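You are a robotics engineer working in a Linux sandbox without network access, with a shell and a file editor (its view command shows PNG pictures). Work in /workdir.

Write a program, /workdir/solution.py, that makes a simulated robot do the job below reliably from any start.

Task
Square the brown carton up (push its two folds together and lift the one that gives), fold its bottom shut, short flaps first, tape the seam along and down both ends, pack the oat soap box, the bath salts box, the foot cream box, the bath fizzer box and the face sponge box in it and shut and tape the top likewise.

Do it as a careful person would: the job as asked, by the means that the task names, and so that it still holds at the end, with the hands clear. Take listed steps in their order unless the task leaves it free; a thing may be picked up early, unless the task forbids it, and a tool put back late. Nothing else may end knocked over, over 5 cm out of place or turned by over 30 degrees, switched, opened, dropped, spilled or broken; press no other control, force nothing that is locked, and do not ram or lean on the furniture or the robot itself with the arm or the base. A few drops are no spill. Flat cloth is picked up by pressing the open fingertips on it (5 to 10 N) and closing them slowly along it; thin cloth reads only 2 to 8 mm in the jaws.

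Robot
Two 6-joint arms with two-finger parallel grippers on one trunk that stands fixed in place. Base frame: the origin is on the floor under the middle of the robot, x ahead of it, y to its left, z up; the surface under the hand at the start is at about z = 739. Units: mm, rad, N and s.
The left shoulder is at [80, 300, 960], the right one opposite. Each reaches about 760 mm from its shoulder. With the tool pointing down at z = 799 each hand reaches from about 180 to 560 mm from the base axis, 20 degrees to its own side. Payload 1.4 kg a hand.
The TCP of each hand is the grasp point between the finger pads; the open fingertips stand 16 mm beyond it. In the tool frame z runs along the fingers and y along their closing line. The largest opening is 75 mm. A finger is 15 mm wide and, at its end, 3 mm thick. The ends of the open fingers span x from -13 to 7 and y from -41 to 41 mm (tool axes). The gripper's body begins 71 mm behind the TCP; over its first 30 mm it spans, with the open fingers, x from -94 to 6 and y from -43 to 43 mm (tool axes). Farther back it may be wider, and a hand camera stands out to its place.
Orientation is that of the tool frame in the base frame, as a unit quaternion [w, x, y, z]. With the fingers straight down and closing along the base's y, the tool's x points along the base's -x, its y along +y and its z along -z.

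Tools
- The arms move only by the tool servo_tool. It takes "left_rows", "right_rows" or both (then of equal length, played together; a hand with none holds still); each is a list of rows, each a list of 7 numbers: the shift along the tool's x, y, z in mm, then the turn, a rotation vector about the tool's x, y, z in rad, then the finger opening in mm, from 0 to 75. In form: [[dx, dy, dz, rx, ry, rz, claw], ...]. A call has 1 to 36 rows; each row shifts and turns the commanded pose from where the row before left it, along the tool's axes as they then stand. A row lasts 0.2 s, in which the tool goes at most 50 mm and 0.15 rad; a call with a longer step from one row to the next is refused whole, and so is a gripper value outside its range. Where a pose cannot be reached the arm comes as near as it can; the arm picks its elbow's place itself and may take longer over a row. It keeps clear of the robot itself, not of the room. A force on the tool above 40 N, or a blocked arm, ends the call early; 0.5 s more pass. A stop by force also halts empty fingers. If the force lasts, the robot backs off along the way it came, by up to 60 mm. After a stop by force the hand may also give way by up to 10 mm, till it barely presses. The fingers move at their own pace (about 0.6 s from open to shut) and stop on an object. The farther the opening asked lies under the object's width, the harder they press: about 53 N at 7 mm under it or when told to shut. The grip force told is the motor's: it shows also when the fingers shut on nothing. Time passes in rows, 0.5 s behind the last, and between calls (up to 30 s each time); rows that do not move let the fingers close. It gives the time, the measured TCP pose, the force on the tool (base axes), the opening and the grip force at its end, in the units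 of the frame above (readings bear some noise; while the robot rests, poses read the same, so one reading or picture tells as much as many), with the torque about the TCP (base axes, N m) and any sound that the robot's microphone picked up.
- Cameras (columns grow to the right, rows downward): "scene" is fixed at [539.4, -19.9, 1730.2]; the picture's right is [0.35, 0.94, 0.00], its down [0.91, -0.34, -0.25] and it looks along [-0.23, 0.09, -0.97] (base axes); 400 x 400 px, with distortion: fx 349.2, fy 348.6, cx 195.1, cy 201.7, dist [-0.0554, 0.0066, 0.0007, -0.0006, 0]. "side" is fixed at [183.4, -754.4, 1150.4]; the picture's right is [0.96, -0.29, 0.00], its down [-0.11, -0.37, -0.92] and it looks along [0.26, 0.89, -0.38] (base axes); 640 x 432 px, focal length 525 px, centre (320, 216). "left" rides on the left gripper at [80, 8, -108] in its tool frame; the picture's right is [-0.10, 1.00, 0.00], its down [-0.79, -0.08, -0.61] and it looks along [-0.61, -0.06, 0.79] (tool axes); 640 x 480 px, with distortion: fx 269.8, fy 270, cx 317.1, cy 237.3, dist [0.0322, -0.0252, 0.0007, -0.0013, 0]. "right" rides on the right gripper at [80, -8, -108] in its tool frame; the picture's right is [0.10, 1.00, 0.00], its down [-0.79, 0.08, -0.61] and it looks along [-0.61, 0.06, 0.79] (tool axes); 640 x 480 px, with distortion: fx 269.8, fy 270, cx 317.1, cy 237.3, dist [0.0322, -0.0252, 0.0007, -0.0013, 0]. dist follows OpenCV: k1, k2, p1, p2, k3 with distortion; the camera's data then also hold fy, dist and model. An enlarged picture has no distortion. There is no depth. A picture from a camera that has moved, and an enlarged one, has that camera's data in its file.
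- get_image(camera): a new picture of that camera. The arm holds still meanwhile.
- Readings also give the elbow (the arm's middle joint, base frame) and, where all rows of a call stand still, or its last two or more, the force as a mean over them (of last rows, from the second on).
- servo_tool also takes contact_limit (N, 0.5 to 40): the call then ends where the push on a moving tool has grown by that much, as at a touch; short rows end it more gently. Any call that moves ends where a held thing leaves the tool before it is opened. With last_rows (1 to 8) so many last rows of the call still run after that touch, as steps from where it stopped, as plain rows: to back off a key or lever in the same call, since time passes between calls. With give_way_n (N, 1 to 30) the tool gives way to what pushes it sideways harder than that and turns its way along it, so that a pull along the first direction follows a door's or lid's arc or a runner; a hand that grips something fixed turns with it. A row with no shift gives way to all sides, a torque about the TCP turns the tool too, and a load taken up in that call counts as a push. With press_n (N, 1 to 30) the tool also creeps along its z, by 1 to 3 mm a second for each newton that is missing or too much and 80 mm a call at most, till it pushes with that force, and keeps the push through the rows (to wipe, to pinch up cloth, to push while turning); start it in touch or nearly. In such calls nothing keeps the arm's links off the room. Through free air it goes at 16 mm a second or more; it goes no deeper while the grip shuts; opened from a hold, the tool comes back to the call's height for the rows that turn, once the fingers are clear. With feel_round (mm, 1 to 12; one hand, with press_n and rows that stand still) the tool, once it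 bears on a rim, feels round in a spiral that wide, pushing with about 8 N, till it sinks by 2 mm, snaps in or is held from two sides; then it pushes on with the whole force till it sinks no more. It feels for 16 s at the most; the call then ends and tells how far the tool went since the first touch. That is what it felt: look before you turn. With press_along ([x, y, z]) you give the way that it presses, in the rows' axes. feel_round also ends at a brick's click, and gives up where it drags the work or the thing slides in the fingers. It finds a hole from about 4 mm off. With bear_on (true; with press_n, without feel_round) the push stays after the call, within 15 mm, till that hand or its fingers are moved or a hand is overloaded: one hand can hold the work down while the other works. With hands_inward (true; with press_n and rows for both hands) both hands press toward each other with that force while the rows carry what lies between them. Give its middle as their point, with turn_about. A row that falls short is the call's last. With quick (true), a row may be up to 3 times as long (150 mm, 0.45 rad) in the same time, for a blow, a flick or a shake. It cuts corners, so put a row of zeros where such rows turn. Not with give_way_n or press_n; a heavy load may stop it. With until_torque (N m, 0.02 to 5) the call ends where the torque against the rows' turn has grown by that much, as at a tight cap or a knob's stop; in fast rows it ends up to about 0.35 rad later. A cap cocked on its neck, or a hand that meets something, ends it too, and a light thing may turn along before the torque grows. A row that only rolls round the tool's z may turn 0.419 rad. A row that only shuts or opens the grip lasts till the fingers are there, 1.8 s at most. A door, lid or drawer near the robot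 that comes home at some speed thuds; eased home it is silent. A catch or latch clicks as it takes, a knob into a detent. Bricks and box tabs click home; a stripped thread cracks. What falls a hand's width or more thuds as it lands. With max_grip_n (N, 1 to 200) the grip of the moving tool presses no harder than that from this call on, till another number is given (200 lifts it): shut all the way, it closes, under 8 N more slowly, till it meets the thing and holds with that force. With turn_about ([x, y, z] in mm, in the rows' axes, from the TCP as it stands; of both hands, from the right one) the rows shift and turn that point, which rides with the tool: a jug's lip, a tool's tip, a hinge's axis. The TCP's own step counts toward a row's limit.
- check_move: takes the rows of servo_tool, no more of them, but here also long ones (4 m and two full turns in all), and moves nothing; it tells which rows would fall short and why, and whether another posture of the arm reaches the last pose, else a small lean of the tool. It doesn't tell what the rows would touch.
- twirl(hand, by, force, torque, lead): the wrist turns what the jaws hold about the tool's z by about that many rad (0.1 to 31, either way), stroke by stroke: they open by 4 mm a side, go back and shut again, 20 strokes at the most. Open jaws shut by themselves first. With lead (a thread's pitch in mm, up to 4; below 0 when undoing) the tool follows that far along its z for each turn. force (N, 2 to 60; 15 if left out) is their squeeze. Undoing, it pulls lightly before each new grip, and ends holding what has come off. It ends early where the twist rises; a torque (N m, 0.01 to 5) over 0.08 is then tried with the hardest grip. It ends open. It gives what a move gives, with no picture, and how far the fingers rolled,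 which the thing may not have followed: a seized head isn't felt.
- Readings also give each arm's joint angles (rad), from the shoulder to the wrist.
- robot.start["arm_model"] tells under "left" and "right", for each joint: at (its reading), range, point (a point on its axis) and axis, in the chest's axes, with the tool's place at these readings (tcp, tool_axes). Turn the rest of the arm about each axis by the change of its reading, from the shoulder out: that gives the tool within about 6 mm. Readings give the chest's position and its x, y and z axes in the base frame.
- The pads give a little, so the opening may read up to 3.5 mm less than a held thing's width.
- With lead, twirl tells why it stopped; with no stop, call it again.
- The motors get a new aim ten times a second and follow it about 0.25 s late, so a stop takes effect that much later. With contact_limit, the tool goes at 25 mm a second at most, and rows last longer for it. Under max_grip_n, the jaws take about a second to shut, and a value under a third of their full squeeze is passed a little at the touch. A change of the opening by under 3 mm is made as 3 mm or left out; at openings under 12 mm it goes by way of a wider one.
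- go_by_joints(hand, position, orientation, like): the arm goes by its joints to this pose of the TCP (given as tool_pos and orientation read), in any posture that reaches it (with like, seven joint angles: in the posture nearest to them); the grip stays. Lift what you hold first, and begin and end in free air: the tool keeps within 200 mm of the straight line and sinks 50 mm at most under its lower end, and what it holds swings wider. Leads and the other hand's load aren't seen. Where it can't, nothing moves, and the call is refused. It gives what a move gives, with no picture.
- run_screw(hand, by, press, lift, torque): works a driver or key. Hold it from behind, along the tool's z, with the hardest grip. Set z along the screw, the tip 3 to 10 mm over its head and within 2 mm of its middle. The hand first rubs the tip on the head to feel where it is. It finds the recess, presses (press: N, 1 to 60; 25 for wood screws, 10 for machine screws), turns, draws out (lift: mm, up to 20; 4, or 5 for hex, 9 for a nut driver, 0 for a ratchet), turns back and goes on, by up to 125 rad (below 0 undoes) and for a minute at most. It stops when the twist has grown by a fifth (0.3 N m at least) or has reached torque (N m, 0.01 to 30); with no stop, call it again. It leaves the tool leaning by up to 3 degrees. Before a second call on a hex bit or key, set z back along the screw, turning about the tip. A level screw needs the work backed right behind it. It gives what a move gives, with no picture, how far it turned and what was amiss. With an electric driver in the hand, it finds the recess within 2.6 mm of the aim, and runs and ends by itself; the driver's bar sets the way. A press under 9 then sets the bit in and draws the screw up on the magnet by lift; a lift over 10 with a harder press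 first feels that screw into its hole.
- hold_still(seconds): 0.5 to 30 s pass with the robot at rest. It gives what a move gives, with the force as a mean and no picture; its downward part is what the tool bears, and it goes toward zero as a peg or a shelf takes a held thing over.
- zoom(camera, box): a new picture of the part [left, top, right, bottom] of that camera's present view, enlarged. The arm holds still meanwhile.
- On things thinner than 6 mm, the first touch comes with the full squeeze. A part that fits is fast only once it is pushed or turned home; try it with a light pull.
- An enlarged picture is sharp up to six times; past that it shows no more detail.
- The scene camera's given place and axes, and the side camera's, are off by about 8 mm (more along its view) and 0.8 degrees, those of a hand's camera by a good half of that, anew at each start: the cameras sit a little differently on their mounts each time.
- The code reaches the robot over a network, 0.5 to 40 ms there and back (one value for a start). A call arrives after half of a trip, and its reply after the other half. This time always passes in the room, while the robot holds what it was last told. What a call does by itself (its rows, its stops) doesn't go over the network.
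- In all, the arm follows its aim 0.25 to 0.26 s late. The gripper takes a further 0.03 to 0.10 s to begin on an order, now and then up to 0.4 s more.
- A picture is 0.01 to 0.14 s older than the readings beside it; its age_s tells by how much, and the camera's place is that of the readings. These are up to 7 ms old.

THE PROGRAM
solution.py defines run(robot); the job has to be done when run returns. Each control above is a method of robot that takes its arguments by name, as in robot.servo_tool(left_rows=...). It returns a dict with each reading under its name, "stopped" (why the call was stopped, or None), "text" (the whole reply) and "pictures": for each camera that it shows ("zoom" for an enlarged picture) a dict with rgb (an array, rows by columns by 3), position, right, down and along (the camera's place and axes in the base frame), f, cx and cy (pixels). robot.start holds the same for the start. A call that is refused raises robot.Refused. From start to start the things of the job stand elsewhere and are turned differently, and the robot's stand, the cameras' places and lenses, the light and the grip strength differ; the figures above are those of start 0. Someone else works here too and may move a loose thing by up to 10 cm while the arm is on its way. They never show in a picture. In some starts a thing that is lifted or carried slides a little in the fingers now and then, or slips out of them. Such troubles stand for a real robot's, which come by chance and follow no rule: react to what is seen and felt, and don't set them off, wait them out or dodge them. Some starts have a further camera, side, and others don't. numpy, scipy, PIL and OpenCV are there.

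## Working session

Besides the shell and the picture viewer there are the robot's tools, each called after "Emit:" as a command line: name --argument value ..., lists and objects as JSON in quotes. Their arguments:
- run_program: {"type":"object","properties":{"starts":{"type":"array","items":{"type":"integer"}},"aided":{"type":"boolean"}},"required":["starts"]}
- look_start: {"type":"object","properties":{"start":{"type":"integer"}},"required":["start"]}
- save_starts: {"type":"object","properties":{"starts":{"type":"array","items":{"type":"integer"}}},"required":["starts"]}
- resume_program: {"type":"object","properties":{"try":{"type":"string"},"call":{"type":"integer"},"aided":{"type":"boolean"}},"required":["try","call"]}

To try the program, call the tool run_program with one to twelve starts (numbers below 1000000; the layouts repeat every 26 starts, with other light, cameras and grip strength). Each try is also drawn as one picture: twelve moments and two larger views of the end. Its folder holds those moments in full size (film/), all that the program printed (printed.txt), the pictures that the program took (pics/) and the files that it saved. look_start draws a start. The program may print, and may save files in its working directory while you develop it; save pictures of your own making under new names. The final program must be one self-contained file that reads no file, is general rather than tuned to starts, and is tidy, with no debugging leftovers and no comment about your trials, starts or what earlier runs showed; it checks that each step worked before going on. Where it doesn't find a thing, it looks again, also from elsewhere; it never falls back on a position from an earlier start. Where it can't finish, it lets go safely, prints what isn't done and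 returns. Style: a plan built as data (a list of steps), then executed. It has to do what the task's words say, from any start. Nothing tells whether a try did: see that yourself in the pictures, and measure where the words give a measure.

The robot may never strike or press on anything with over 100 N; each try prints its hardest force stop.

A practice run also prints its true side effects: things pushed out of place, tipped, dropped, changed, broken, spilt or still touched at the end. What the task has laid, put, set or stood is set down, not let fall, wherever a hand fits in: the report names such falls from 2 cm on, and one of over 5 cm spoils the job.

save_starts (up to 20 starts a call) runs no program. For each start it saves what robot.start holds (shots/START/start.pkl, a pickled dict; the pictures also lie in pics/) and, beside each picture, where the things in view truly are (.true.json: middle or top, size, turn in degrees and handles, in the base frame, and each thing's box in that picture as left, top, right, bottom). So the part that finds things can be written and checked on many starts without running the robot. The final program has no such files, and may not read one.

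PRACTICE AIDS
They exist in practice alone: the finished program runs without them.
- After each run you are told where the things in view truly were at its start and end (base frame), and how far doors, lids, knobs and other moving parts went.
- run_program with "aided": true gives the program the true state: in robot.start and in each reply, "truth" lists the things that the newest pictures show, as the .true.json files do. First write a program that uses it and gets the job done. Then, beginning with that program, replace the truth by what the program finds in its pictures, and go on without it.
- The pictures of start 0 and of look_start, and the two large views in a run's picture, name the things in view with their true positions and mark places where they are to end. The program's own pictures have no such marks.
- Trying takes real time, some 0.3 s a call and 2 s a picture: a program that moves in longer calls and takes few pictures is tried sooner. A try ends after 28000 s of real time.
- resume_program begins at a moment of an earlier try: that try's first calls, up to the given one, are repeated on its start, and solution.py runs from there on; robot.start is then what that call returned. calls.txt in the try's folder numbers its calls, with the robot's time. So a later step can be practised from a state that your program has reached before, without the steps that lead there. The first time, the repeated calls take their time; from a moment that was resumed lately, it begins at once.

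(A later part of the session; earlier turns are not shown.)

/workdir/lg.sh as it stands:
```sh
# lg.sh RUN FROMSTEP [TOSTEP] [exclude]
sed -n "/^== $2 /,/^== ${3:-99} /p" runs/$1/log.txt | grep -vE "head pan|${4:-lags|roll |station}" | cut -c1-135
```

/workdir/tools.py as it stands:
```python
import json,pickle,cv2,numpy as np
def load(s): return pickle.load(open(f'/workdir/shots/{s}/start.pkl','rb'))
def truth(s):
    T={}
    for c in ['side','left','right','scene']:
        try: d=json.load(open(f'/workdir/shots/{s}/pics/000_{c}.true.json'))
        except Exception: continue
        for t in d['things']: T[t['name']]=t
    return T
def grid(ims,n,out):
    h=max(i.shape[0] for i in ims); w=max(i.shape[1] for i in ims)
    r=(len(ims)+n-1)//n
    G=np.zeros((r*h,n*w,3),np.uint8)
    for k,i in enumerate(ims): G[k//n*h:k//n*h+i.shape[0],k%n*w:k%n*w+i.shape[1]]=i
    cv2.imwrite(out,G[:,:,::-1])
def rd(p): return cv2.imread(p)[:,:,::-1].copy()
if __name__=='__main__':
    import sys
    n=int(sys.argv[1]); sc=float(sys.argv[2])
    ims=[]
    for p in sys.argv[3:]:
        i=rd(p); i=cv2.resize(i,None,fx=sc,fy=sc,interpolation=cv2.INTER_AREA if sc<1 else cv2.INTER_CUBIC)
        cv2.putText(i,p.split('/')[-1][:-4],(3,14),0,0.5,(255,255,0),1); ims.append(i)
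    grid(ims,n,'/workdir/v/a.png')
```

```bash
cd /workdir; sh lg.sh 119_start114 4 99 "lags|roll " | head -60
```

```text
== 4 fold the short bottom (317 s, #137)
  station 0.16 (413 192 86.4 20) 
  slide 0.28 (413,192/86 [117.   0. -22.] ((25 36 0) (25 36 180))) 
   saw carton 413,193 az86 sk0.3 f1,1,0,-1 q60 | err -2,1,1 a0.9 sk-0.2 f0,1,0,0
  station 0.25 (413 193 86 0) 
  creasing a flap 0.39 (left 24 1 0) 
#158 creased L e[ 1 -3  2] F[-1  1  1] w3 c[416 191 872] az85 w-89 th90.2 lb46
   saw carton 414,193 az86 sk0.8 f24,0,-1,-1 q57 | err -2,1,1 a0.5 sk0.5 f23,1,0,0
  creasing a flap 0.56 (left -36 -1 0) 
#171 creased L e[1 0 2] F[0 0 1] w3 c[416 191 872] az87 w-89 th89.6 lb23 rb46
   saw carton 414,192 az87 sk1.1 f24,2,23,-1 q59 | err -2,1,1 a0.5 sk0.5 f23,1,23,0
  station 0.25 (414 192 87.7 0) 
  the short flaps 0.25 ((15 15) (30 -15)) 
#184 in L e[0 6 0] F[-2 -6  4] w0 R e[-4 -5 -3] F[1 5 5] w0 c[416 190 872] az87 w-89 th89.4 lb143 rb144
   saw carton 415,191 az88 sk0.8 f90,1,85,-1 q63 | err -1,1,1 a1.0 sk0.7 f87,1,86,0
== 5 fold the long bottom (431 s, #194)
  station 0.05 (490 71 156 278) 
  slide 0.28 (452,131/135 [117.   0. -22.] ((25 36 0) (65 36 180))) 
   saw carton 454,132 az133 sk-0.8 f85,2,89,-2 q60 | err -3,0,1 a-0.3 sk-1.0 f87,1,86,0
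  station 0.09 (484 71.7 158 115) 
  slide 0.28 (483,71/157 [  0. -82. -22.] ((65 25 -50) (25 36 180))) 
   saw carton 484,70 az160 sk2.3 f84,0,87,1 q65 | err 0,2,1 a1.1 sk2.3 f86,1,86,0
  station 0.14 (484 70.2 161 0) 
  creasing a flap 0.24 (left -60 -1 44) 
#241 creased L e[3 1 7] F[0 0 1] w3 c[489  69 875] az163 w-87 th89.3 fb43 lb87 rb86
   saw carton NOTHING 28
   saw carton NOTHING 33
   saw carton NOTHING 38
   saw carton NOTHING 37
   saw carton NOTHING 28
   saw carton NOTHING 33
fold the long bottom flaps over them: the carton is not to be seen
  tips [ 100.7 -121.5   86.7] [109.7 412.8  85.8] [675, 441, 417]
#278 L e[-1 -3 -1] F[-1 -1  0] w75 R e[-1  0 -1] F[0 1 1] w75 c[472 160 824] az-146 w0 th88.3 kb1 fb18 lb86 rb85
   saw carton NOTHING 30
   saw carton NOTHING 31
   saw carton NOTHING 33
   saw carton NOTHING 33
   saw carton NOTHING 29
   saw carton NOTHING 36
fold the long bottom flaps over them: the carton is not to be seen
  tips [ 101.3 -120.4   86.8] [110.  414.2  85.2] [673, 659]
#318 L e[-2 -3 -1] F[0 0 0] w75 R e[-1 -1 -2] F[1 1 1] w75 c[472 160 824] az-146 w0 th88.3 kb1 fb18 lb86 rb85
   saw carton NOTHING 31
   saw carton NOTHING 29
   saw carton NOTHING 35
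   saw carton NOTHING 35
   saw carton NOTHING 30
   saw carton NOTHING 35
fold the long bottom flaps over them: the carton is not to be seen
  tips [  99.1 -120.7   86.6] [110.1 414.1  85.6] [673, 659]
#357 L e[ 0 -4 -1] F[0 0 1] w75 R e[-2 -1 -1] F[1 0 0] w75 c[472 160 824] az-146 w0 th88.3 kb1 fb18 lb86 rb85
   saw carton NOTHING 30
   saw carton NOTHING 30
   saw carton NOTHING 32
   saw carton NOTHING 31
   saw carton NOTHING 28
   saw carton NOTHING 35
fold the long bottom flaps over them: the carton is not to be seen
  tips [  99.5 -120.6   86.1] [110.7 414.4  84.9] [673, 659]
```

```bash
cd /workdir && cat src/e_paths.py
```

```text
from d_find import *

# ---------------------------------------------------------------- paths of the hands
# Each function gives {hand: [aims]}; the first aim of a path is clear of the work.


def tip_aim(frame, point, R, grip=0, force=ZERO, near=()):
    """An aim for the fingertips, with place, axes and force given in a frame."""
    return Aim(frame @ tip_at(vec(*point), R), grip, frame.R @ force, near)


def leaning(hand, point, lean):
    """Tool axes that point down and lean away from the hand's shoulder."""
    return turn(UP, heading(point - SHOULDER * (1, SIDE[hand], 1))) @ turn(EY, -lean) @ DOWN


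def sliding(body, course, hand, point, out, force, lean, tilt, roll):
    """One of two fingertips that lead a body through some poses; it bears on a point of a face.

    The fingers are tilted toward that face, and rolled from where their flat side would meet it.
    """
    def aim(at, gap, lift, push):
        normal, R = at.R @ out, leaning(hand, at @ point, lean)
        if tilt:
            R = axes(-normal, np.cross(normal, R[:, 2])) @ turn(EX, tilt - 90)
        near = [body._replace(pose=at @ course[0].inverse() @ body.pose)]
        return Aim(tip_at(at @ point + gap * normal + lift * UP, R @ turn(UP, roll)), 0, -push * normal, near)

    first = [aim(course[0], *step) for step in ((30, 50, 0), (12, 0, 0), (5, 0, 0), (0, 0, 2))]
    last = [aim(course[-1], *step) for step in ((12, 0, 0), (30, 50, 0))]
    return {hand: first + [aim(at, 0, 0, force) for at in course] + last}


def squaring(carton, trays, hand, along, lean, ahead, crease=9):
    """Down beside both folds, into them, up with the right one, and on till the carton is square.

    While it is flat, one right fingertip stands on the table and the other is as high as the crease.
    Once it has opened, the right fingers straddle the fold and roll with it, lest it wedge between them.
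    The left ones slide up to their fold nearly upright, as a leaning tip would dig in, and then lean away
    from the rising wall.
    """
    table, start = carton.flat @ Pose((8 * carton.is_flat - 75, along, -7)), 90 - carton.skew
    first, down, wide = (19, -4 * UP, round(crease / sin(lean) - 4)) if carton.is_flat else (5, ZERO, 56)

    def aim(s, point, force=ZERO, angle=0):
        rolled = lean if carton.is_flat else np.interp(max(angle, start), (60, 90), (24, lean))
        slant, grip = (np.interp(angle, (35, 70), (10, lean)), 0) if s > 0 else (-rolled, wide)
        R = axes(vec(sin(slant), ahead + angle / 400, -cos(slant)), -EY)
        beside = vec(cos(slant), 0, sin(slant)) if carton.is_flat else vec(-cos(slant), 0, 0.2 + sin(slant))
        return tip_aim(table, point + grip / 2 * beside, R, grip, force, trays)

    def corner(angle):
        return vec(112 + 150 * cos(angle), 0, 4 + 150 * sin(angle))

    def squeeze(angle):
        return np.interp(angle, (30, 50, 70, 90), (first, 8, 5.5, 4.5)) * unit(corner(angle) + (110, 0, -4))

    fold, other, push = vec(-113, 0, 2), corner(start) + (1, 0, -2), squeeze(start)
    angles = np.maximum((10, 22, 35, 50, 70, 90), start)
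    if hand == "left":
        return [aim(1, fold + (-20, 0, 70)), aim(1, fold - 17 * EX, -3 * UP), aim(1, fold, vec(5, 0, -2)),
                aim(1, fold, push * EX - 3 * UP), *(aim(1, fold, squeeze(a) * EX - 2 * UP, a) for a in angles)]
    landing = 18 * ahead * EY if carton.is_flat else vec(16, 0, 4)
    return [aim(-1, other + (12, 0, 70)), aim(-1, other - down + landing, down),
            aim(-1, other - down, down - 2 * unit(push)), aim(-1, other - down, down - push),
            *(aim(-1, corner(a), -squeeze(a), a) for a in angles)]


def overbending(flat, square):
    """Press the raised corner on, far past square, so that the creases set."""
    def aim(angle, down, left, lift=0):
        shift = flat.R @ (150 * cos(angle), 0, 150 * sin(angle) - 150 + lift)
        return Aim(square + shift, None, -flat.R @ (left, 0, down))

    return {"right": [aim(92, 15, 3), aim(105, 14, 2), aim(120, 10, 2), aim(136, 9, 2.5, 5),
                      *(aim(angle, 0, 0, 8) for angle in (135, 120, 105, 90)), aim(80, 0, 0, 60)]}


def flap_grasp(hinge, bend, swing, flip, off):
    """The tool pose that holds a flap by its faces, or is off it; its hinge runs along x, with y into the carton."""
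    z = turn(EY, swing) @ -UP
    return hinge @ Pose(ZERO, turn(EX, -bend)) @ Pose((62 + off) * UP, axes(z, flip * np.cross(z, EY))).back(off / 3)


def standing(carton, last, hand, swing, flip):
    """Take the upper long flap of the lying carton, tip it up, carry it by that flap and set it down."""
    first, foot = carton.pose, carton.foot

    def aim(pose, bend, grip, weight=0, off=0):
        return Aim(flap_grasp(pose @ Pose((0, -77, 51)), bend, swing, flip, off), grip, weight * UP)

    def tipped(angle):
        return first @ Pose((0, 79, -foot), turn(EX, angle)) @ Pose((0, -79, foot))

    before = aim(first + -15 * UP, -22, 70)._replace(near=Carton(first + -15 * UP, (0, 0, 0, -22)).panels()[4:8])
    path = [Aim(before.pose + first.R @ (0, -17, 42), 70), before]
    if last:
        path += [aim(first, -22, 20), aim(tipped(10), -12, 12), aim(tipped(16), -6, 0, 1), aim(tipped(22), 0, 0, 1)]
        for t in (0.25, 0.5, 0.75, 1):
            pose = tipped(22).toward(last, t)
            lowest = pose.p[2] - np.abs(pose.R[2]) @ (114, 79, foot)
            path.append(aim(pose + (last.p[2] - foot + 32 - lowest) * UP, 0, 0, 1.5))
        path += [aim(last, 0, 0), aim(last, 0, 40, off=40)]
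    return {hand: path}


def creasing(carton, k, hand, swing, flip, along):
    """Pinch a flap and turn it in, which breaks its crease with no push on the carton."""
    hinge = carton.pose @ level(0, 0, 0, 90 * k) @ level((112, 77)[k % 2], along, (47, 51)[k % 2], 90)
    near, start = [panel for other, panel in enumerate(carton.panels()[4:8]) if other != k], carton.flaps[k]

    def aim(bend, grip, off=0):
        return Aim(flap_grasp(hinge, bend, swing, flip, off), grip, ZERO, near)

    return {hand: [aim(start, 50, 34), aim(start, 50), aim(start, 0), aim(25, 0), aim(48, 0), aim(28, 0),
                   aim(28, 40), aim(28, 40, 34)]}


def short_folding(carton, hand, ahead, twist):
    """The fingertips press a creased short flap far in."""
    s, path = SIDE[hand], []
    near = [Block(pose, half + 3 * EX) for pose, half in Carton(carton.pose).panels()[5:8:2]]
    for angle in np.maximum((10, 35, 60, 80, 100, 120, 140), carton.flaps[1 - s] - 15):
        z = np.tan(np.radians([-s * 36, -np.interp(angle, (30, 100), (ahead, 0)), -45]))
        out, normal = vec(-s * sin(angle), 0, cos(angle)), vec(s * cos(angle), 0, sin(angle))
        path.append(tip_aim(carton.top, vec(110 * s, 0, -4) + 55 * out + 6 * normal, turn(UP, twist) @ axes(z, s * EX),
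                            0, -min(6, 3 * len(path)) * normal, near))
    return {hand: [Aim(path[0].pose.back(35), 0), *path]}


def ridge(R):
    """The edge of the shut fingers that faces -x: its angle from upright, and its run in y for each mm of that slope."""
    corners = np.array([(x, y, -87) for x in (-78, 6) for y in (-18, 18)]) @ R.T
    return max((heading((z, -x)), y / math.hypot(x, z)) for x, y, z in corners)


ROOFS = [(R, *ridge(R)) for R in TURNS if R[2, 2] > -0.6 and 56 < ridge(R)[0] < 68 and abs(ridge(R)[1]) < 1.5]


def long_folding(carton, side, along, hand, roof):
    """Fold one long flap in under the sloping side of the fingers, which keep clear of the other."""
    R, slope, run = roof
    hinge = carton.top @ level(along, 77 * side, 0, 90 * side)
    other = carton.top @ Pose((0, -77 * side, 0), turn(EX, -side * carton.flaps[2 + side])) @ Pose(37 * UP)
    near = [Block(other, vec(110, 2, 38)), Block(carton.pose, vec(114, 79, 47))]

    def aim(angle, force):
        out, face = vec(-sin(angle), 0, cos(angle)), max(angle, slope)
        point, normal = 45 * out, vec(cos(face), 0, sin(face))
        if angle < slope:
            point = 75 * out + np.interp(angle, (0, 55), (20, 30)) * vec(sin(slope), 0, -cos(slope))
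        return tip_aim(hinge, point + 5 * normal - 22 * run * EY, R, 0, -force * unit(normal + 0.7 * UP),
                       near if angle < 80 else near[:1])

    start = max(18, carton.flaps[2 - side] - 4)
    path = [aim(*step) for step in ((start, 0), (40, 4), (55, 5), (70, 8), (88, 13), (60, 0))]
    return {hand: [Aim(path[0].pose + 60 * UP, 0), *path, Aim(path[-1].pose + hinge.R @ (25, 0, 70), 0)]}


def holding(carton, lean):
    """One open finger on each long flap presses both shut."""
    top, middle = carton.top, np.clip(37.5 * (sin(carton.flaps[3]) - sin(carton.flaps[1])), -6, 6)
    R = axes(vec(-sin(lean), 0, -cos(lean)), EX)
    is_up = min(carton.flaps[1::2]) < 70
    course = ((1, 100, 75, 0), (1, 66, 75, 0), (1, 45, 75, 3 * is_up), (0.5, 25, 65, 8 * is_up), (0, 4, 50, 17))
    return {"left": [tip_aim(top, (55, share * middle, z), R, grip, -force * UP)
                     for share, z, grip, force in course]}


def steadying(top, along, R):
    """The left fingertips press on the far edge of the shut carton, beside the gun's way."""
    near = [Block(top @ Pose(-51 * UP), vec(114, 79, 52))]
    course = ((-105, 50, 0), (-56, 22, 0), (-56, 9, 0), (-56, 3, 2), (-56, 3, 5), (-56, 3, 10), (-56, 3, 15))
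    return {"left": [tip_aim(top, (along, y, z), R, 0, -force * UP, near * (not force)) for y, z, force in course]}


GUN_BALLS = np.array([(0, 0, z, 13) for z in (-18, 0, 18)] + [(-12, 22, z, 10) for z in (-18, 18)]
                     + [(HUB[0] + 29 * cos(a), HUB[1] + 29 * sin(a), 0, 28) for a in range(0, 360, 45)]
                     + [(-45, 12, 0, 26)] + [(x, HANDLE[1], 0, 17) for x in range(-170, -290, -28)], float)


def gun_blocks(gun):
    return {"tape gun": Block(gun @ Pose((-75, 51, 0)), vec(87, 64, 29)),
            "handle": Block(gun @ Pose(HANDLE), vec(63, 11, 16))}


def gun_grasp(lean, flip):
    return Pose((-202 - 9 * flip, HANDLE[1], 0), axes(vec(sin(lean), 0, -cos(lean)), -flip * EX))


TAPING_GRASP = gun_grasp(8, -1)


Stroke = namedtuple("Stroke", "first last normal")
Stroke.__doc__ = "A run of the roller's middle between two (x, z, lean of the gun) over a face of the carton."
STRIP = [Stroke((-126, -48, 5), (-126, -6, 5), -EX), Stroke((-102, 15, 5), (-10, 15, 5), UP),
         Stroke((-18, 15, 5), (103, 15, 56), UP), Stroke((126, -12, 56), (126, -48, 56), EX)]
READY, TEAR = vec(-156, -54, 5), vec(150, 45, 56)


def gun_aim(top, place, grasp=TAPING_GRASP, force=ZERO):
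    x, z, lean = place
    gun = Pose((x, 0, z), axes(EY, vec(-sin(lean), 0, -cos(lean))))
    return Aim(top @ gun @ grasp, 0, top.R @ force)


Slot = namedtuple("Slot", "side under gap depth squeeze")
Slot.__doc__ = """Where a box goes: toward which long wall, and on which other box; how far over that
it is let go, how far down its sides the fingers reach, and the grip (N) that holds it unharmed."""
SLOTS = {"bath salts box": Slot(-1, None, 10, 26, 28), "oat soap box": Slot(1, None, 12, 21, 24),
         "foot cream box": Slot(0, None, 14, 16, 17), "face sponge box": Slot(-1, "bath salts box", 7, 19, 16),
         "bath fizzer box": Slot(1, "oat soap box", 7, 24, 22)}
FLOOR, BRIM = -45, 126
PACKER = "left"


def facings(half):
    """The turns of the tool over a box in which the jaws span it."""
    return [yaw for yaw in (0, 180, 90, 270) if half[0 if yaw % 180 else 1] < 30]


def gift_grasp(half, slot, facing, tilt, cant=0, twist=0):
    """The tool pose on a box, tilted about the jaws' line, which may be canted and twisted."""
    R = turn(UP, twist) @ turn(EX, cant) @ turn(EY, tilt) @ axes(-UP, EX)
    along, depth = (-1.4 * tilt, slot.depth) if abs(tilt) < 10 and not cant else ((8 + abs(twist) / 3) * sin(tilt), half[2] + 1)
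    return level(0, 0, 0, facing) @ tip_at(vec(along, 0, half[2] - depth), R)


def squared(grasp):
    """A grasp after the shutting jaws have turned the thing square to them."""
    line = grasp.R[:, 1]
    return Pose(ZERO, Rotation.from_rotvec(np.cross(line, np.round(0.7 * line))).as_matrix()) @ grasp


def load(name, half, grasp):
    """The load that the tape gun is, or a box of this half size."""
    thing = grasp.inverse()
    if name in GIFTS:
        corners = thing @ np.array(list(itertools.product(*zip(8 - half, half - 8))))
        return Load((name,), grasp, np.column_stack([corners, np.full(8, 10)]), 1, thing.p, TIP)
    balls = np.column_stack([thing @ GUN_BALLS[:, :3], GUN_BALLS[:, 3]])
    return Load((name, "handle"), grasp, balls, 4.6, thing @ (-125, 45, -3), thing.p)


def entering(carton, pose, hang, entry):
    """Down to a tool pose in the carton, with the fingers' thick roots midway between the flaps' edges.

    Over the flaps the tool leans outward by entry.
    """
    near = [Block(at, half + (2, 3, 0)) for at, half in carton.panels()[:8]]

    def aim(z, inward, lean):
        at = carton.pose @ (pose + (z - pose.p[2]) * UP)
        at = Pose(at.p, leaning(PACKER, at.p, lean) @ leaning(PACKER, at.p, 0).T @ at.R)
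        aside = (1 - inward) * pose.back(62).p[1] - (carton.pose.inverse() @ at).back(62).p[1]
        return Aim(at + aside * carton.pose.R[:, 1], 0, ZERO, near)

    return {PACKER: [aim(BRIM + hang + 22, 0.8, entry), aim(BRIM - 15, 0.8, 0.5 * entry),
                     aim(BRIM - 64, 0.8, 0.1 * entry), aim(pose.p[2] + 28, 0, 0), aim(pose.p[2], 0, 0)]}


def placing(carton, half, slot, base, lean, tilt, yaw, entry):
    box = Pose((0, slot.side * (24 + 1.15 * lean), FLOOR + base + slot.gap + half[2]),
               turn(EX, slot.side * lean) @ turn(UP, yaw))
    return entering(carton, box @ gift_grasp(half, slot, 0, tilt), 2 * half[2] + half[0] * sin(entry), entry)


def spreading(carton, across, tilt, yaw, entry):
    """The shut fingers go down between the outer boxes."""
    low = level(0, across, FLOOR + 23, yaw) @ tip_at(-tilt * EX, turn(EY, tilt) @ axes(-UP, EX))
    return entering(carton, low, 20, entry)
```

```bash
cd /workdir && sed -n 236,252p runs/119_start114/calls.txt | cut -c1-200; ls runs/119_start114/pics | sed -n 60,110p | tr '\n' ' '; cat dev/vw.py dev/st.py dev/plan.py
```

```text
236 505.5 s get_image
237 513.2 s servo_tool
238 517.3 s servo_tool
239 520.1 s servo_tool
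240 522.9 s servo_tool
241 527.8 s servo_tool
242 527.9 s get_image
243 529.4 s servo_tool
244 530.8 s servo_tool
245 532.1 s servo_tool
246 533.9 s servo_tool
247 538.9 s servo_tool
248 542.3 s servo_tool
249 542.3 s zoom
250 542.4 s get_image
251 542.4 s get_image
252 559.3 s servo_tool
101_left.png 102_right.json 102_right.png 107_zoom.json 107_zoom.png 108_scene.json 108_scene.png 111_scene.json 111_scene.png 120_zoom.json 120_zoom.png 121_left.json 121_left.png 123_right.json 123_right.png 130_scene.json 130_scene.png 132_scene.json 132_scene.png 139_scene.json 139_scene.png 145_zoom.json 145_zoom.png 146_left.json 146_left.png 147_right.json 147_right.png 153_zoom.json 153_zoom.png 154_scene.json 154_scene.png 159_zoom.json 159_zoom.png 160_left.json 160_left.png 161_right.json 161_right.png 179_zoom.json 179_zoom.png 180_left.json 180_left.png 181_right.json 181_right.png 186_scene.json 186_scene.png 192_zoom.json 192_zoom.png 193_left.json 193_left.png 194_right.json 194_right.png from st import *
def allviews(run):
    L=[]
    with open('/workdir/runs/%s/views.pkl'%run,'rb') as f:
        while 1:
            try: L.append(pickle.load(f))
            except EOFError: return L
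def sheet(ims,ncol=3,k=.6,f='/workdir/v/a.png'):
    ims=[cv2.resize(np.ascontiguousarray(i).astype(np.uint8),(int(640*k),int(480*k))) for i in ims]; ims+=[ims[0]*0]*(-len(ims)%ncol)
    cv2.imwrite(f,np.vstack([np.hstack(ims[i:i+ncol]) for i in range(0,len(ims),ncol)])[:,:,::-1])
import sys,os; os.environ['DRY']='1'; sys.path.insert(0,'/workdir/dev')
from dry3 import *
def state(run,k=-1):
    """a dry job from a saved state of a run"""
    key,b,T=records('/workdir/runs/%s/state3.pkl'%run)[k]; d=Dry(int(run.split('start')[1])); d.saved=pickle.loads(b); r=d.saved['rig'].reading; j=DryJob(d); j.rig.reading=r; j.T=T; return j
import json
from f3 import draw,crop
def view(j,run,name):
    """a calibrated view of a run's picture (only its own hand is masked)"""
    f='/workdir/runs/%s/pics/%s'%(run,name); d=json.load(open(f+'.json')); d=d.get('camera',d); d['rgb']=tools.rd(f+'.png'); c=name.split('_')[1].replace('zoom','scene'); e=j.eyes
    v=View(c,d,np.array([[0,0,-5000,1.]]))
    if c in SIDE: q=e.angles(v); v.pose=j.rig.arms[c].pose_at(q)@e.mounts[c]; v.balls=j.rig.arms[c].balls(q,70)[0]
    v.pose=v.pose@e.slips[c]; return v.masked()
from st import *
def top(j,extra=(),f='/workdir/v/a.png',k=0.55):
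    im=np.full((int(1150*k),int(1700*k),3),255,np.uint8); P=lambda p:(int((850-p[1])*k),int((1100-p[0])*k))
    for x in range(0,1100,100): cv2.line(im,P((x,850)),P((x,-850)),(230,230,230)); cv2.putText(im,str(x),P((x,850)),0,.35,(0,0,0))
    for y in range(-800,801,100): cv2.line(im,P((1100,y)),P((-50,y)),(230,230,230)); cv2.putText(im,str(y),P((1075,y)),0,.35,(0,0,0))
    def box(b,c):
        C=b.pose@(np.array(list(itertools.product((-1,1),repeat=3)))*b.half); H=cv2.convexHull(np.array([P(p) for p in C])); cv2.polylines(im,[H],True,c,1)
    for b in [*j.rig.blocks.values(),*ROBOT_BLOCKS]: box(b,(0,0,0))
    for e,c in extra:
        if isinstance(e,Block): box(e,c)
        else: cv2.line(im,P(e[0]),P(e[1]),c); cv2.circle(im,P(e[0]),2,c)
    cv2.imwrite(f,im[:,:,::-1])
```

```bash
cd /workdir && cat dev/devjob.py; cd runs/119_start114/pics; python3 /workdir/tools.py 3 1 179_zoom.png 186_scene.png 192_zoom.png
```

```text
import sys,traceback,contextlib; sys.path.insert(0,'/workdir/dev')
from dbg import *
from g_job import *
def short(o):
    if isinstance(o,Pose): return '%d,%d/%d'%(*o.p[:2],heading(o.R[:,0]))
    if isinstance(o,(tuple,list)): return '('+' '.join(short(x) for x in o)+')'
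    if isinstance(o,np.ndarray): return str(o[:,2].round(1)) if o.ndim==2 else str(o.round())
    return '%.3g'%o if isinstance(o,float) else str(o)
def compare(s,what,f):
    T=s.rig.robot.T; I=lambda v:','.join('%d'%round(x) for x in v)
    if not f: return 'NOTHING '+I(100*np.array(s.supports if what=='carton' else []))
    P=getattr(f,'pose',f); o='%s az%d'%(I(P.p[:2]),heading(P.R[:,0]))+(' sk%.1f f%s q%s'%(f.skew,I(f.flaps),I(100*np.array(s.supports))) if what=='carton' else '')
    try:
        if what=='carton':
            c=true_carton(T,1 if f.below else -1); return o+' | err %s a%.1f sk%.1f f%s'%(I(P.p-c.pose.p),wrap(heading(P.R[:,0])-heading(c.pose.R[:,0])),c.skew,I(np.nan_to_num(c.flaps,nan=-99)))
        if what=='tape gun': t=T['red tape gun']; return o+' | err %s a%.1f'%(I(P@(-233,33,0)-t['handles'][0]),wrap(heading(P.R[:,0])-t['yaw']))
        t=T['brown carton' if 'flat' in what else what]; return o+' | err %s a%.1f'%(I(P@(-75*('flat' in what),0,0)-t['centre']),wrap(heading(P.R[:,0])-t['yaw'],90))
    except Exception: return o
class Dev(Job):
    def __init__(s,robot):
        spy=Spy(robot); old=spy.saved()
        if old: s.__dict__.update(old); s.rig.robot=spy; s.rig.reading=spy.start; s.rig.sounds=[]; s.__dict__.setdefault('packed',{}); s.__dict__.setdefault('guesses',[s.carton]); s.rig.blocks.pop('gun',0) and s.mark('tape gun',s.gun)
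        else:
            Job.__init__(s,spy); s.rig.cams={c:dict(p,rgb=np.zeros(np.shape(p['rgb'])[:2]+(1,),np.uint8)) for c,p in spy.start['pictures'].items() if c=='side'}
        def keep():
            s.rig.reading={k:v for k,v in s.rig.reading.items() if k!='pictures'}; return s.__dict__
        spy.keep=keep; s.t0=time.time()
        if DRY: robot.rig=s.rig; robot.job=s
    def note(s,what,ease=None,option=None,views=None,**k):
        if ease is not None or option is not None: print(' ',what,'' if ease is None else '%.2f'%ease,short(option),'cpu%d'%(time.time()-s.t0) if DRY else '',flush=True)
        if 'failed' in k:
            if not DRY:
                print('  tips',*[s.carton.top.inverse()@(s.rig.pose(h)@TIP) for h in SIDE if s.carton],[f.lineno for f in traceback.extract_tb(sys.exc_info()[2]) if 'g_job' in f.filename]); snap(s.rig,'#%d'%s.rig.robot.n,SIDE,s.carton and s.carton.pose.p)
                views=[s.eyes.look('scene',s.carton and s.carton.pose.p),*map(s.eyes.look,SIDE)]
            s.left-=1
            if not s.left: raise Stop()
        if DRY: return
        if 'snap' in k: snap(s.rig,'#%d %s'%(s.rig.robot.n,what),[h for h,a in s.rig.arms.items() if a.aim.grip<70],k['snap'])
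        if 'inside' in k:
            T=s.rig.robot.T; s.seenT={**getattr(s,'seenT',{}),**T}
            try: c=true_carton(T,1).pose
            except Exception: c=s.carton.pose+vec(-2,0,-1)
            print('   in:',*['%s %s %d'%(n.split()[1],(c.inverse()@T[n]['centre']).round().astype(int),wrap(T[n].get('yaw',0)-heading(c.R[:,0]),180)) for n in GIFTS if n in T and norm(c.p-T[n]['centre'])<120])
        if 'found' in k: print('   saw',what,compare(s,what,k['found']),flush=True)
        if views:
            with open('views.pkl','ab') as f: pickle.dump((what,views,s.rig.robot.T,s.carton,s.height,s.rig.blocks,{h:s.rig.pose(h) for h in SIDE}),f)
    def do(s,first=0,last=None,tries=4):
        first=first or s.rig.robot.step
        if last and last<0: last=first-last
        for k,step in list(enumerate(PLAN))[first:last]:
            s.rig.wait(.5); print('== %d %s (%.0f s, #%d)'%(k,' '.join(step.goal.split()[:4]),s.rig.reading['clock'],s.rig.robot.n),flush=True); s.rig.robot.save(True); s.left=tries
            if not s.attempt(step): print('GIVEN UP'); break
        if last is None: s.attempt(Step('clear',Job.let_go))
        Y=getattr(s.rig,'syncs',[]); print('  syncs',len(Y),*['%s%s%d>%d'%(h,'*'*a,x,y) for h,a,x,y in Y if abs(x-y)>4])
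        s.rig.wait(.5); s.rig.robot.save(True)
class Stop(Exception): pass
def logged(robot,*a):
    with open('log.txt','w') as f, contextlib.redirect_stdout(f):
        try: Dev(robot).do(*a)
        except Stop: print('STOPPED')
        except Exception: print('CRASH',traceback.format_exc()[-500:].replace('\n','|'))
    L=open('log.txt').read().splitlines(); k=''
    for l in L:
        if l.startswith('=='): k=l.split()[1]
        elif l and l[0] not in ' #': print('[%s]'%k,l if 'CRASH' in l else l.split(': ',1)[-1][:70])
    print('last step',k)
```

View /workdir/v/a.png

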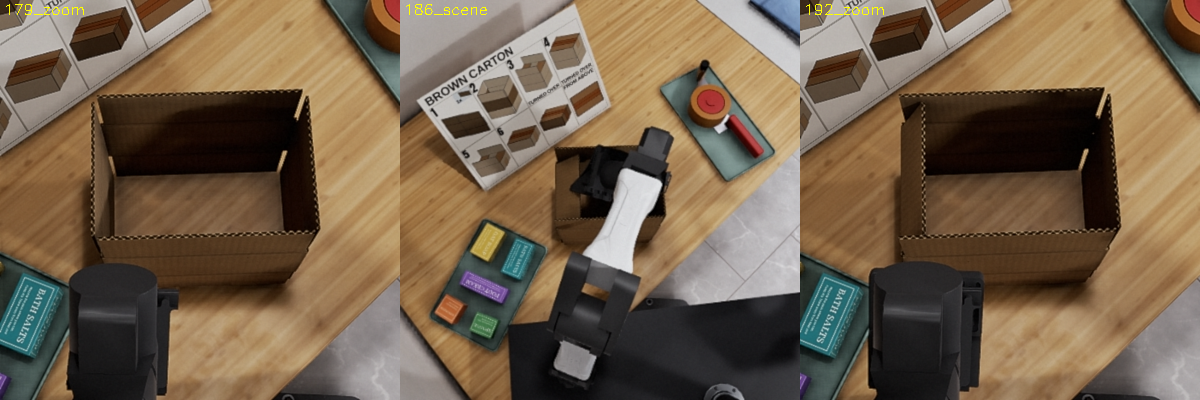

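```bash
cd /workdir && cat > pn.sh <<'E'
# pn.sh RUN CALL [N] : the names of the N pictures taken from that call on
k=$(awk -v c=$2 '$1<c && ($4=="zoom"||$4=="get_image")' runs/$1/calls.txt | wc -l)
ls runs/$1/pics/*.png | grep -v /000_ | sort -V | tail -n +$((k+1)) | head -${3:-3}
E
sh pn.sh 119_start114 234 8; python3 tools.py 4 0.8 $(sh pn.sh 119_start114 234 8)
```

```text
runs/119_start114/pics/267_zoom.png
runs/119_start114/pics/268_left.png
runs/119_start114/pics/269_right.png
runs/119_start114/pics/275_scene.png
runs/119_start114/pics/282_zoom.png
runs/119_start114/pics/283_left.png
runs/119_start114/pics/284_right.png
runs/119_start114/pics/289_left.png
```

View /workdir/v/a.png

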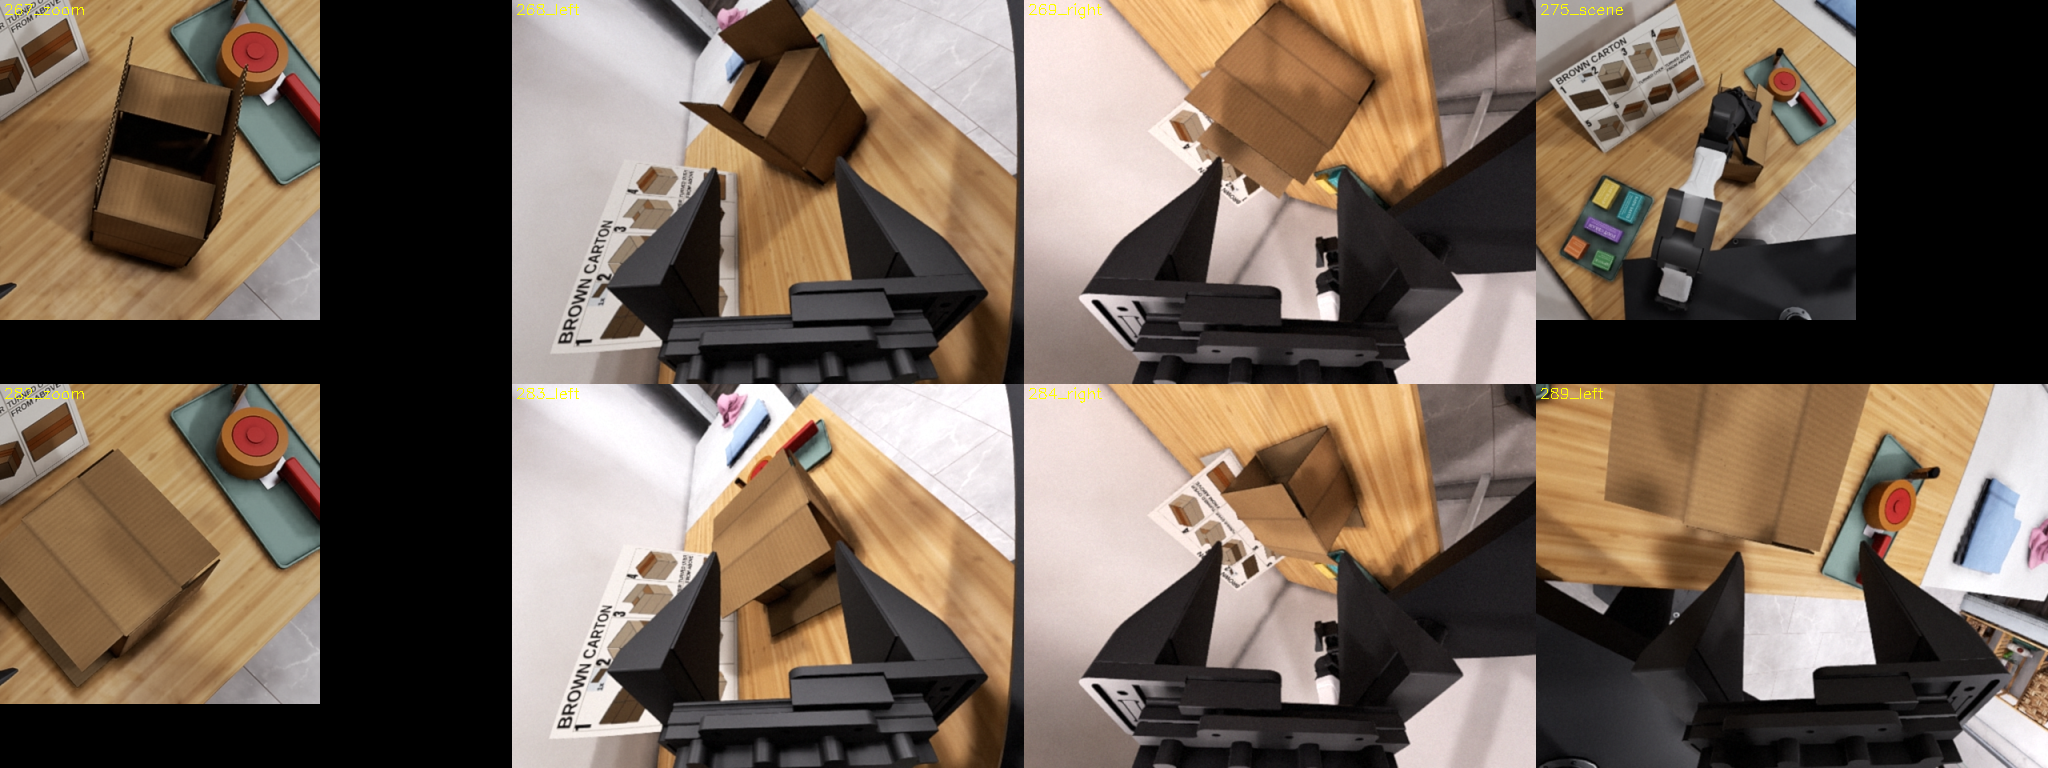

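```bash
cd /workdir && cat src/a_geometry.py | sed -n 95,208p; sed -n 1,110p src/d_find.py
```

```text
    return norm(a.p - b.p) + 2 * np.degrees(norm(turn_vector(a.R.T @ b.R)))


Block = namedtuple("Block", "pose half")


def block_gap(balls, block):
    """Least distance from balls (..., n, 4) to a block."""
    d = np.abs((balls[..., :3] - block.pose.p) @ block.pose.R) - block.half
    return (norm(np.maximum(d, 0)) + np.minimum(d.max(-1), 0) - balls[..., 3]).min(-1)


def ball_gap(a, b):
    p, q = a[..., :3], b[..., :3]
    square = (p * p).sum(-1)[..., None] + (q * q).sum(-1)[..., None, :]
    square = square - 2 * p @ np.swapaxes(q, -1, -2)
    return (np.sqrt(np.abs(square)) - a[..., None, 3] - b[..., None, :, 3]).min((-1, -2))


# ---------------------------------------------------------------- arm model

SHOULDER = vec(60, 300, 960)
UPPER_ARM, FOREARM, WRIST_LINK, ELBOW_BEND = 264, 252.2, 74, 0.24
WRIST_TO_TCP = vec(44, 0, 166.3)
TIP = vec(0, 0, 16)
FINGERTIP_BALLS, LINK_BALLS = 6, 16
JOINT_LOW = vec(-2.58, -1.535, 0.035, -1.535, 0.035, -2.059)
JOINT_HIGH = vec(3.02, 2.059, 3.054, 1.535, 3.106, 2.059)
JOINT_STIFFNESS = vec(80, 80, 80, 10, 10, 10) * 1000
ROBOT_BLOCKS = [Block(Pose((60, 0, 862)), vec(130, 425, 41)),
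                Block(Pose((0, 0, 1300)), vec(45, 45, 420))]


def forward(hand, q):
    """Tool places, tool axes and link points for joint angles (..., 6)."""
    q = np.asarray(q, float)[..., None]
    s = -SIDE[hand]
    ahead = np.cos(q[..., 0, :]) * EX + s * np.sin(q[..., 0, :]) * EY
    across = np.cos(q[..., 0, :]) * EY - s * np.sin(q[..., 0, :]) * EX

    def along(angle):
        return ahead * np.cos(angle) + UP * np.sin(angle)

    a1 = np.pi / 2 - q[..., 1, :]
    a2 = a1 - q[..., 2, :] + ELBOW_BEND
    a3 = a2 - q[..., 3, :] - ELBOW_BEND
    shoulder = SHOULDER * (1, -s, 1) + 20 * ahead
    elbow = shoulder + UPPER_ARM * along(a1)
    pitch = elbow + FOREARM * along(a2)
    link, out = along(a3), along(a3 + np.pi / 2)
    wrist = pitch + WRIST_LINK * link
    yaw, roll = q[..., 4, :] - np.pi / 2, q[..., 5, :]
    z = link * np.cos(yaw) - s * across * np.sin(yaw)
    side = across * np.cos(yaw) + s * link * np.sin(yaw)
    x = -out * np.cos(roll) + s * side * np.sin(roll)
    y = side * np.cos(roll) + s * out * np.sin(roll)
    R = np.stack([x, y, z], -1)
    return wrist + R @ WRIST_TO_TCP, R, (shoulder, elbow, pitch, wrist, along(a2 + np.pi / 2), out)


def tool_pose(hand, q):
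    return Pose(*forward(hand, q)[:2])


def joints(hand, pose):
    """Joint angles for a tool pose, and a margin to the stretched and the folded arm."""
    s = -SIDE[hand]
    vx, vy, vz = (pose.p - pose.R @ WRIST_TO_TCP - SHOULDER * (1, -s, 1)).tolist()
    swing, radius = math.atan2(vy, vx), math.hypot(vx, vy)
    ahead, across, up = (turn(UP, -math.degrees(swing)) @ pose.R).tolist()
    a3 = math.atan2(up[2], ahead[2])
    a3 -= 2 * math.pi * (a3 > 2)
    out = [u * math.cos(a3) - a * math.sin(a3) for a, u in zip(ahead, up)]
    far, high = radius - 20 - WRIST_LINK * math.cos(a3), vz - WRIST_LINK * math.sin(a3)
    span = math.hypot(far, high)
    bend = math.acos((min(max(span, 20), 514) ** 2 - UPPER_ARM ** 2 - FOREARM ** 2) / (2 * UPPER_ARM * FOREARM))
    a1 = math.atan2(high, far) + math.atan2(FOREARM * math.sin(bend),
                                            UPPER_ARM + FOREARM * math.cos(bend))
    q = vec(s * swing, math.pi / 2 - a1, bend + ELBOW_BEND, a1 - bend - a3 - ELBOW_BEND,
            math.atan2(math.hypot(ahead[2], up[2]), s * across[2]), math.atan2(s * out[1], -out[0]))
    return q, min(512 - span, radius - 90) / 150


def joint_torque(hand, q, point, force):
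    """Joint torques (N mm) that put out a force at a point given in the tool frame."""
    p, R, _ = forward(hand, q + 1e-5 * np.eye(7, 6, -1))
    places = p + R @ point
    return (places[1:] - places[0]) @ force / 1e-5


@functools.lru_cache(maxsize=64)
def hand_balls(hand, grip):
    """Balls (x, y, z, radius) that fill the gripper, from its tips on, and its camera."""
    finger = [(0, 14, 2), (0, 6, 3), (-3, -4, 4), (-2, -15, 5), (-14, -15, 5), (-2, -30, 7),
              (-18, -30, 7), (-30, -32, 6), (-3, -46, 9), (-25, -46, 9), (-48, -48, 8),
              (-5, -62, 11), (-30, -62, 11), (-55, -62, 10), (-80, -63, 9)]
    balls = [(x, s * (grip / 2 + r), z, r) for x, z, r in finger for s in (-1, 1)]
    balls += [(-44, 0, z, 31) for z in (-100, -125, -150, -175)] + [(-85, 0, -105, 14)]
    balls += [(x, y, -84, 14) for x in (-82, -57, -32, -6) for y in (-30, 0, 30)]
    balls += [(x, SIDE[hand] * x / 10, 0.12 * x - 122, 7) for x in (0, 15, 30, 45, 60)]
    return np.array(balls + [(86, 8 * SIDE[hand], -116, 16)], float)


def arm_balls(hand, q, carried):
    """Balls of the whole arm at joint angles (n, 6), with those that the tool carries."""
    p, R, (shoulder, elbow, pitch, wrist, over, out) = forward(hand, q)
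    links = [(shoulder + (elbow - shoulder) * t, 40) for t in np.linspace(0.3, 1, 5)]
    links += [(elbow + (pitch - elbow) * t + 55 * (1 - t) * over, 36) for t in np.linspace(0, 1, 8)]
    links += [(wrist + 45 * out, 30), (wrist + 68 * out, 31),
              (pitch + (wrist - pitch) / 3 + 25 * out, 28)]
    centres = np.concatenate([p[:, None] + carried[:, :3] @ np.swapaxes(R, 1, 2),
                              np.stack([c for c, _ in links], 1)], 1)
    radii = np.concatenate([carried[:, 3], [r for _, r in links]])
    return np.dstack([centres, np.broadcast_to(radii, centres.shape[:2])])
from c_vision import *

# ---------------------------------------------------------------- finding things

GIFTS = {"oat soap box": vec(82, 52, 32), "bath salts box": vec(90, 50, 38), "foot cream box": vec(115, 36, 32),
         "bath fizzer box": vec(50, 50, 40), "face sponge box": vec(55, 45, 30)}
NEAR, FAR = 48, 160
FLUTE = 7.63
HUB, HEEL, HANDLE = vec(-105, 60, 26), vec(-148, 45, 0), vec(-230, 33, 0)
# Colours in light and in shade, as the logarithms of red (real) and blue (imaginary) over green.
PALETTE = {"oat soap box": (0.08 - 0.48j, 0.18 - 0.63j, 0.27 - 0.8j),
           "bath salts box": (-0.33, -0.6 - 0.02j),
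           "foot cream box": (0.05 + 0.2j, 0.25 + 0.4j),
           "bath fizzer box": (0.45 - 0.35j, 0.53 - 0.2j, 0.58 - 0.45j, 0.66 - 0.58j),
           "face sponge box": (-0.21 - 0.26j, -0.38 - 0.37j),
           "tape gun": (0.4, 0.75 - 0.05j, 1 - 0.1j),
           "wood": (0.17 - 0.31j, 0.26 - 0.44j, 0.35 - 0.47j),
           "tape": (0.43 - 0.68j, 0.55 - 0.83j),
           "tray": (-0.15 - 0.08j, -0.07 - 0.14j),
           "other": (0, 0.08 - 0.12j, 0.22 - 0.15j, 0.31 - 0.22j)}


def tones(view, dark=4):
    return np.log(cv2.GaussianBlur(view.rgb.astype(np.float32), None, 0.8) + dark)


@functools.lru_cache(maxsize=32)
def likeness(view, tint):
    """How clearly each pixel has a colour of the palette; the colour cast is judged by the wood."""
    red, green, blue = cv2.split(tones(view, 25))
    colour, wood = red - green + 1j * (blue - green), 0.25 - 0.38j
    woody = colour[np.abs(colour / wood - 1) < 0.25] / wood
    if len(woody) > colour.size / 10:
        colour -= 1j * wood * np.median(woody.imag)
    gaps = {name: np.min([np.abs(colour - c) for c in colours], 0) for name, colours in PALETTE.items()}
    own = gaps.pop(tint)
    return np.float32(np.clip(0.5 + 12 * (np.min(list(gaps.values()), 0) - own), 0, 1))


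def consensus(views, tint, points, screens=()):
    """The mean likeness of the points to a tint, and the number of views that show them."""
    seen = np.array([in_sight(view, points, screens) for view in views])
    like = np.array([sample(likeness(view, tint), view.pixels(points)) for view in views])
    return (like * seen).sum(0) / np.maximum(seen.sum(0), 1), seen.sum(0)


def level(x, y, z, yaw):
    return Pose((x, y, z), turn(UP, yaw))


@functools.lru_cache(maxsize=None)
def rim(*half):
    """The ends of short stretches along the edges of a block."""
    ends = []
    for axis in np.flatnonzero(half):
        count = math.ceil(half[axis] / 13)
        step = np.eye(3)[axis] * half[axis] / count
        places = [np.unique([-h, h]) for h in half]
        places[axis] = step[axis] * np.arange(1 - count, count, 2)
        ends += [(p - step, p + step) for p in itertools.product(*places)]
    return np.array(ends)


def stretches(blocks):
    return np.vstack([block.pose @ rim(*block.half) for block in blocks])


def in_sight(view, points, blocks):
    free = view.sees(points)
    for block in blocks:
        eye, way = block.pose.inverse() @ view.pose.p, (points - view.pose.p) @ block.pose.R + 1e-9
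        half = np.maximum(block.half - 1, 0.01) * np.sign(way)
        enter, leave = ((-half - eye) / way).max(-1), ((half - eye) / way).min(-1)
        free &= (enter > leave) | (leave < 0) | ((1 - enter) * norm(way) < 3)
    return free


class Tracer:
    """Lays the edges of blocks over those in some views; with a tint, their outline over its outline."""

    def __init__(self, views, tint=None, screens=()):
        self.views, self.tint, self.screens, self.fields = views, tint, list(screens), []
        for view in views:
            if tint:
                image = cv2.morphologyEx(likeness(view, tint), cv2.MORPH_CLOSE, np.ones((5, 5)))
                if tint != "wood":
                    image[ndimage.binary_erosion(ndimage.binary_fill_holes(image > 0.5))] = 1
                image = cv2.GaussianBlur(image, None, 1)[..., None] / 3
            else:
                image = tones(view) / 1.7
            down, right = np.gradient(image, axis=(0, 1))
            doubled = np.square(right + 1j * down).sum(-1)
            slope = np.sqrt(np.abs(doubled)).astype(np.float32) + 1e-6
            field = doubled / slope / np.hypot(cv2.dilate(slope, np.ones((5, 5))), 0.025)
            self.fields.append(np.dstack([field.real, field.imag]).astype(np.float32))

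    def shown(self, blocks):
        """Each view, its edge field, its pixels to a mm, and the stretches that it shows."""
        ends = stretches(blocks)
        for view, field in zip(self.views, self.fields):
            chosen = in_sight(view, ends.mean(1), blocks + self.screens) & view.sees(ends).all(1)
            chosen &= norm(np.diff(view.pixels(ends), axis=1))[:, 0] > 3
            if self.tint:
                beyond = ends.mean(1) + unit(ends.mean(1) - view.pose.p)
                chosen &= (np.abs(blocks[0].pose.inverse() @ beyond) > blocks[0].half).any(1)
            if chosen.any():
                yield view, field, view.focal[0] / norm(ends.mean((0, 1)) - view.pose.p), chosen

    @staticmethod
    def response(field, ends, count):
```

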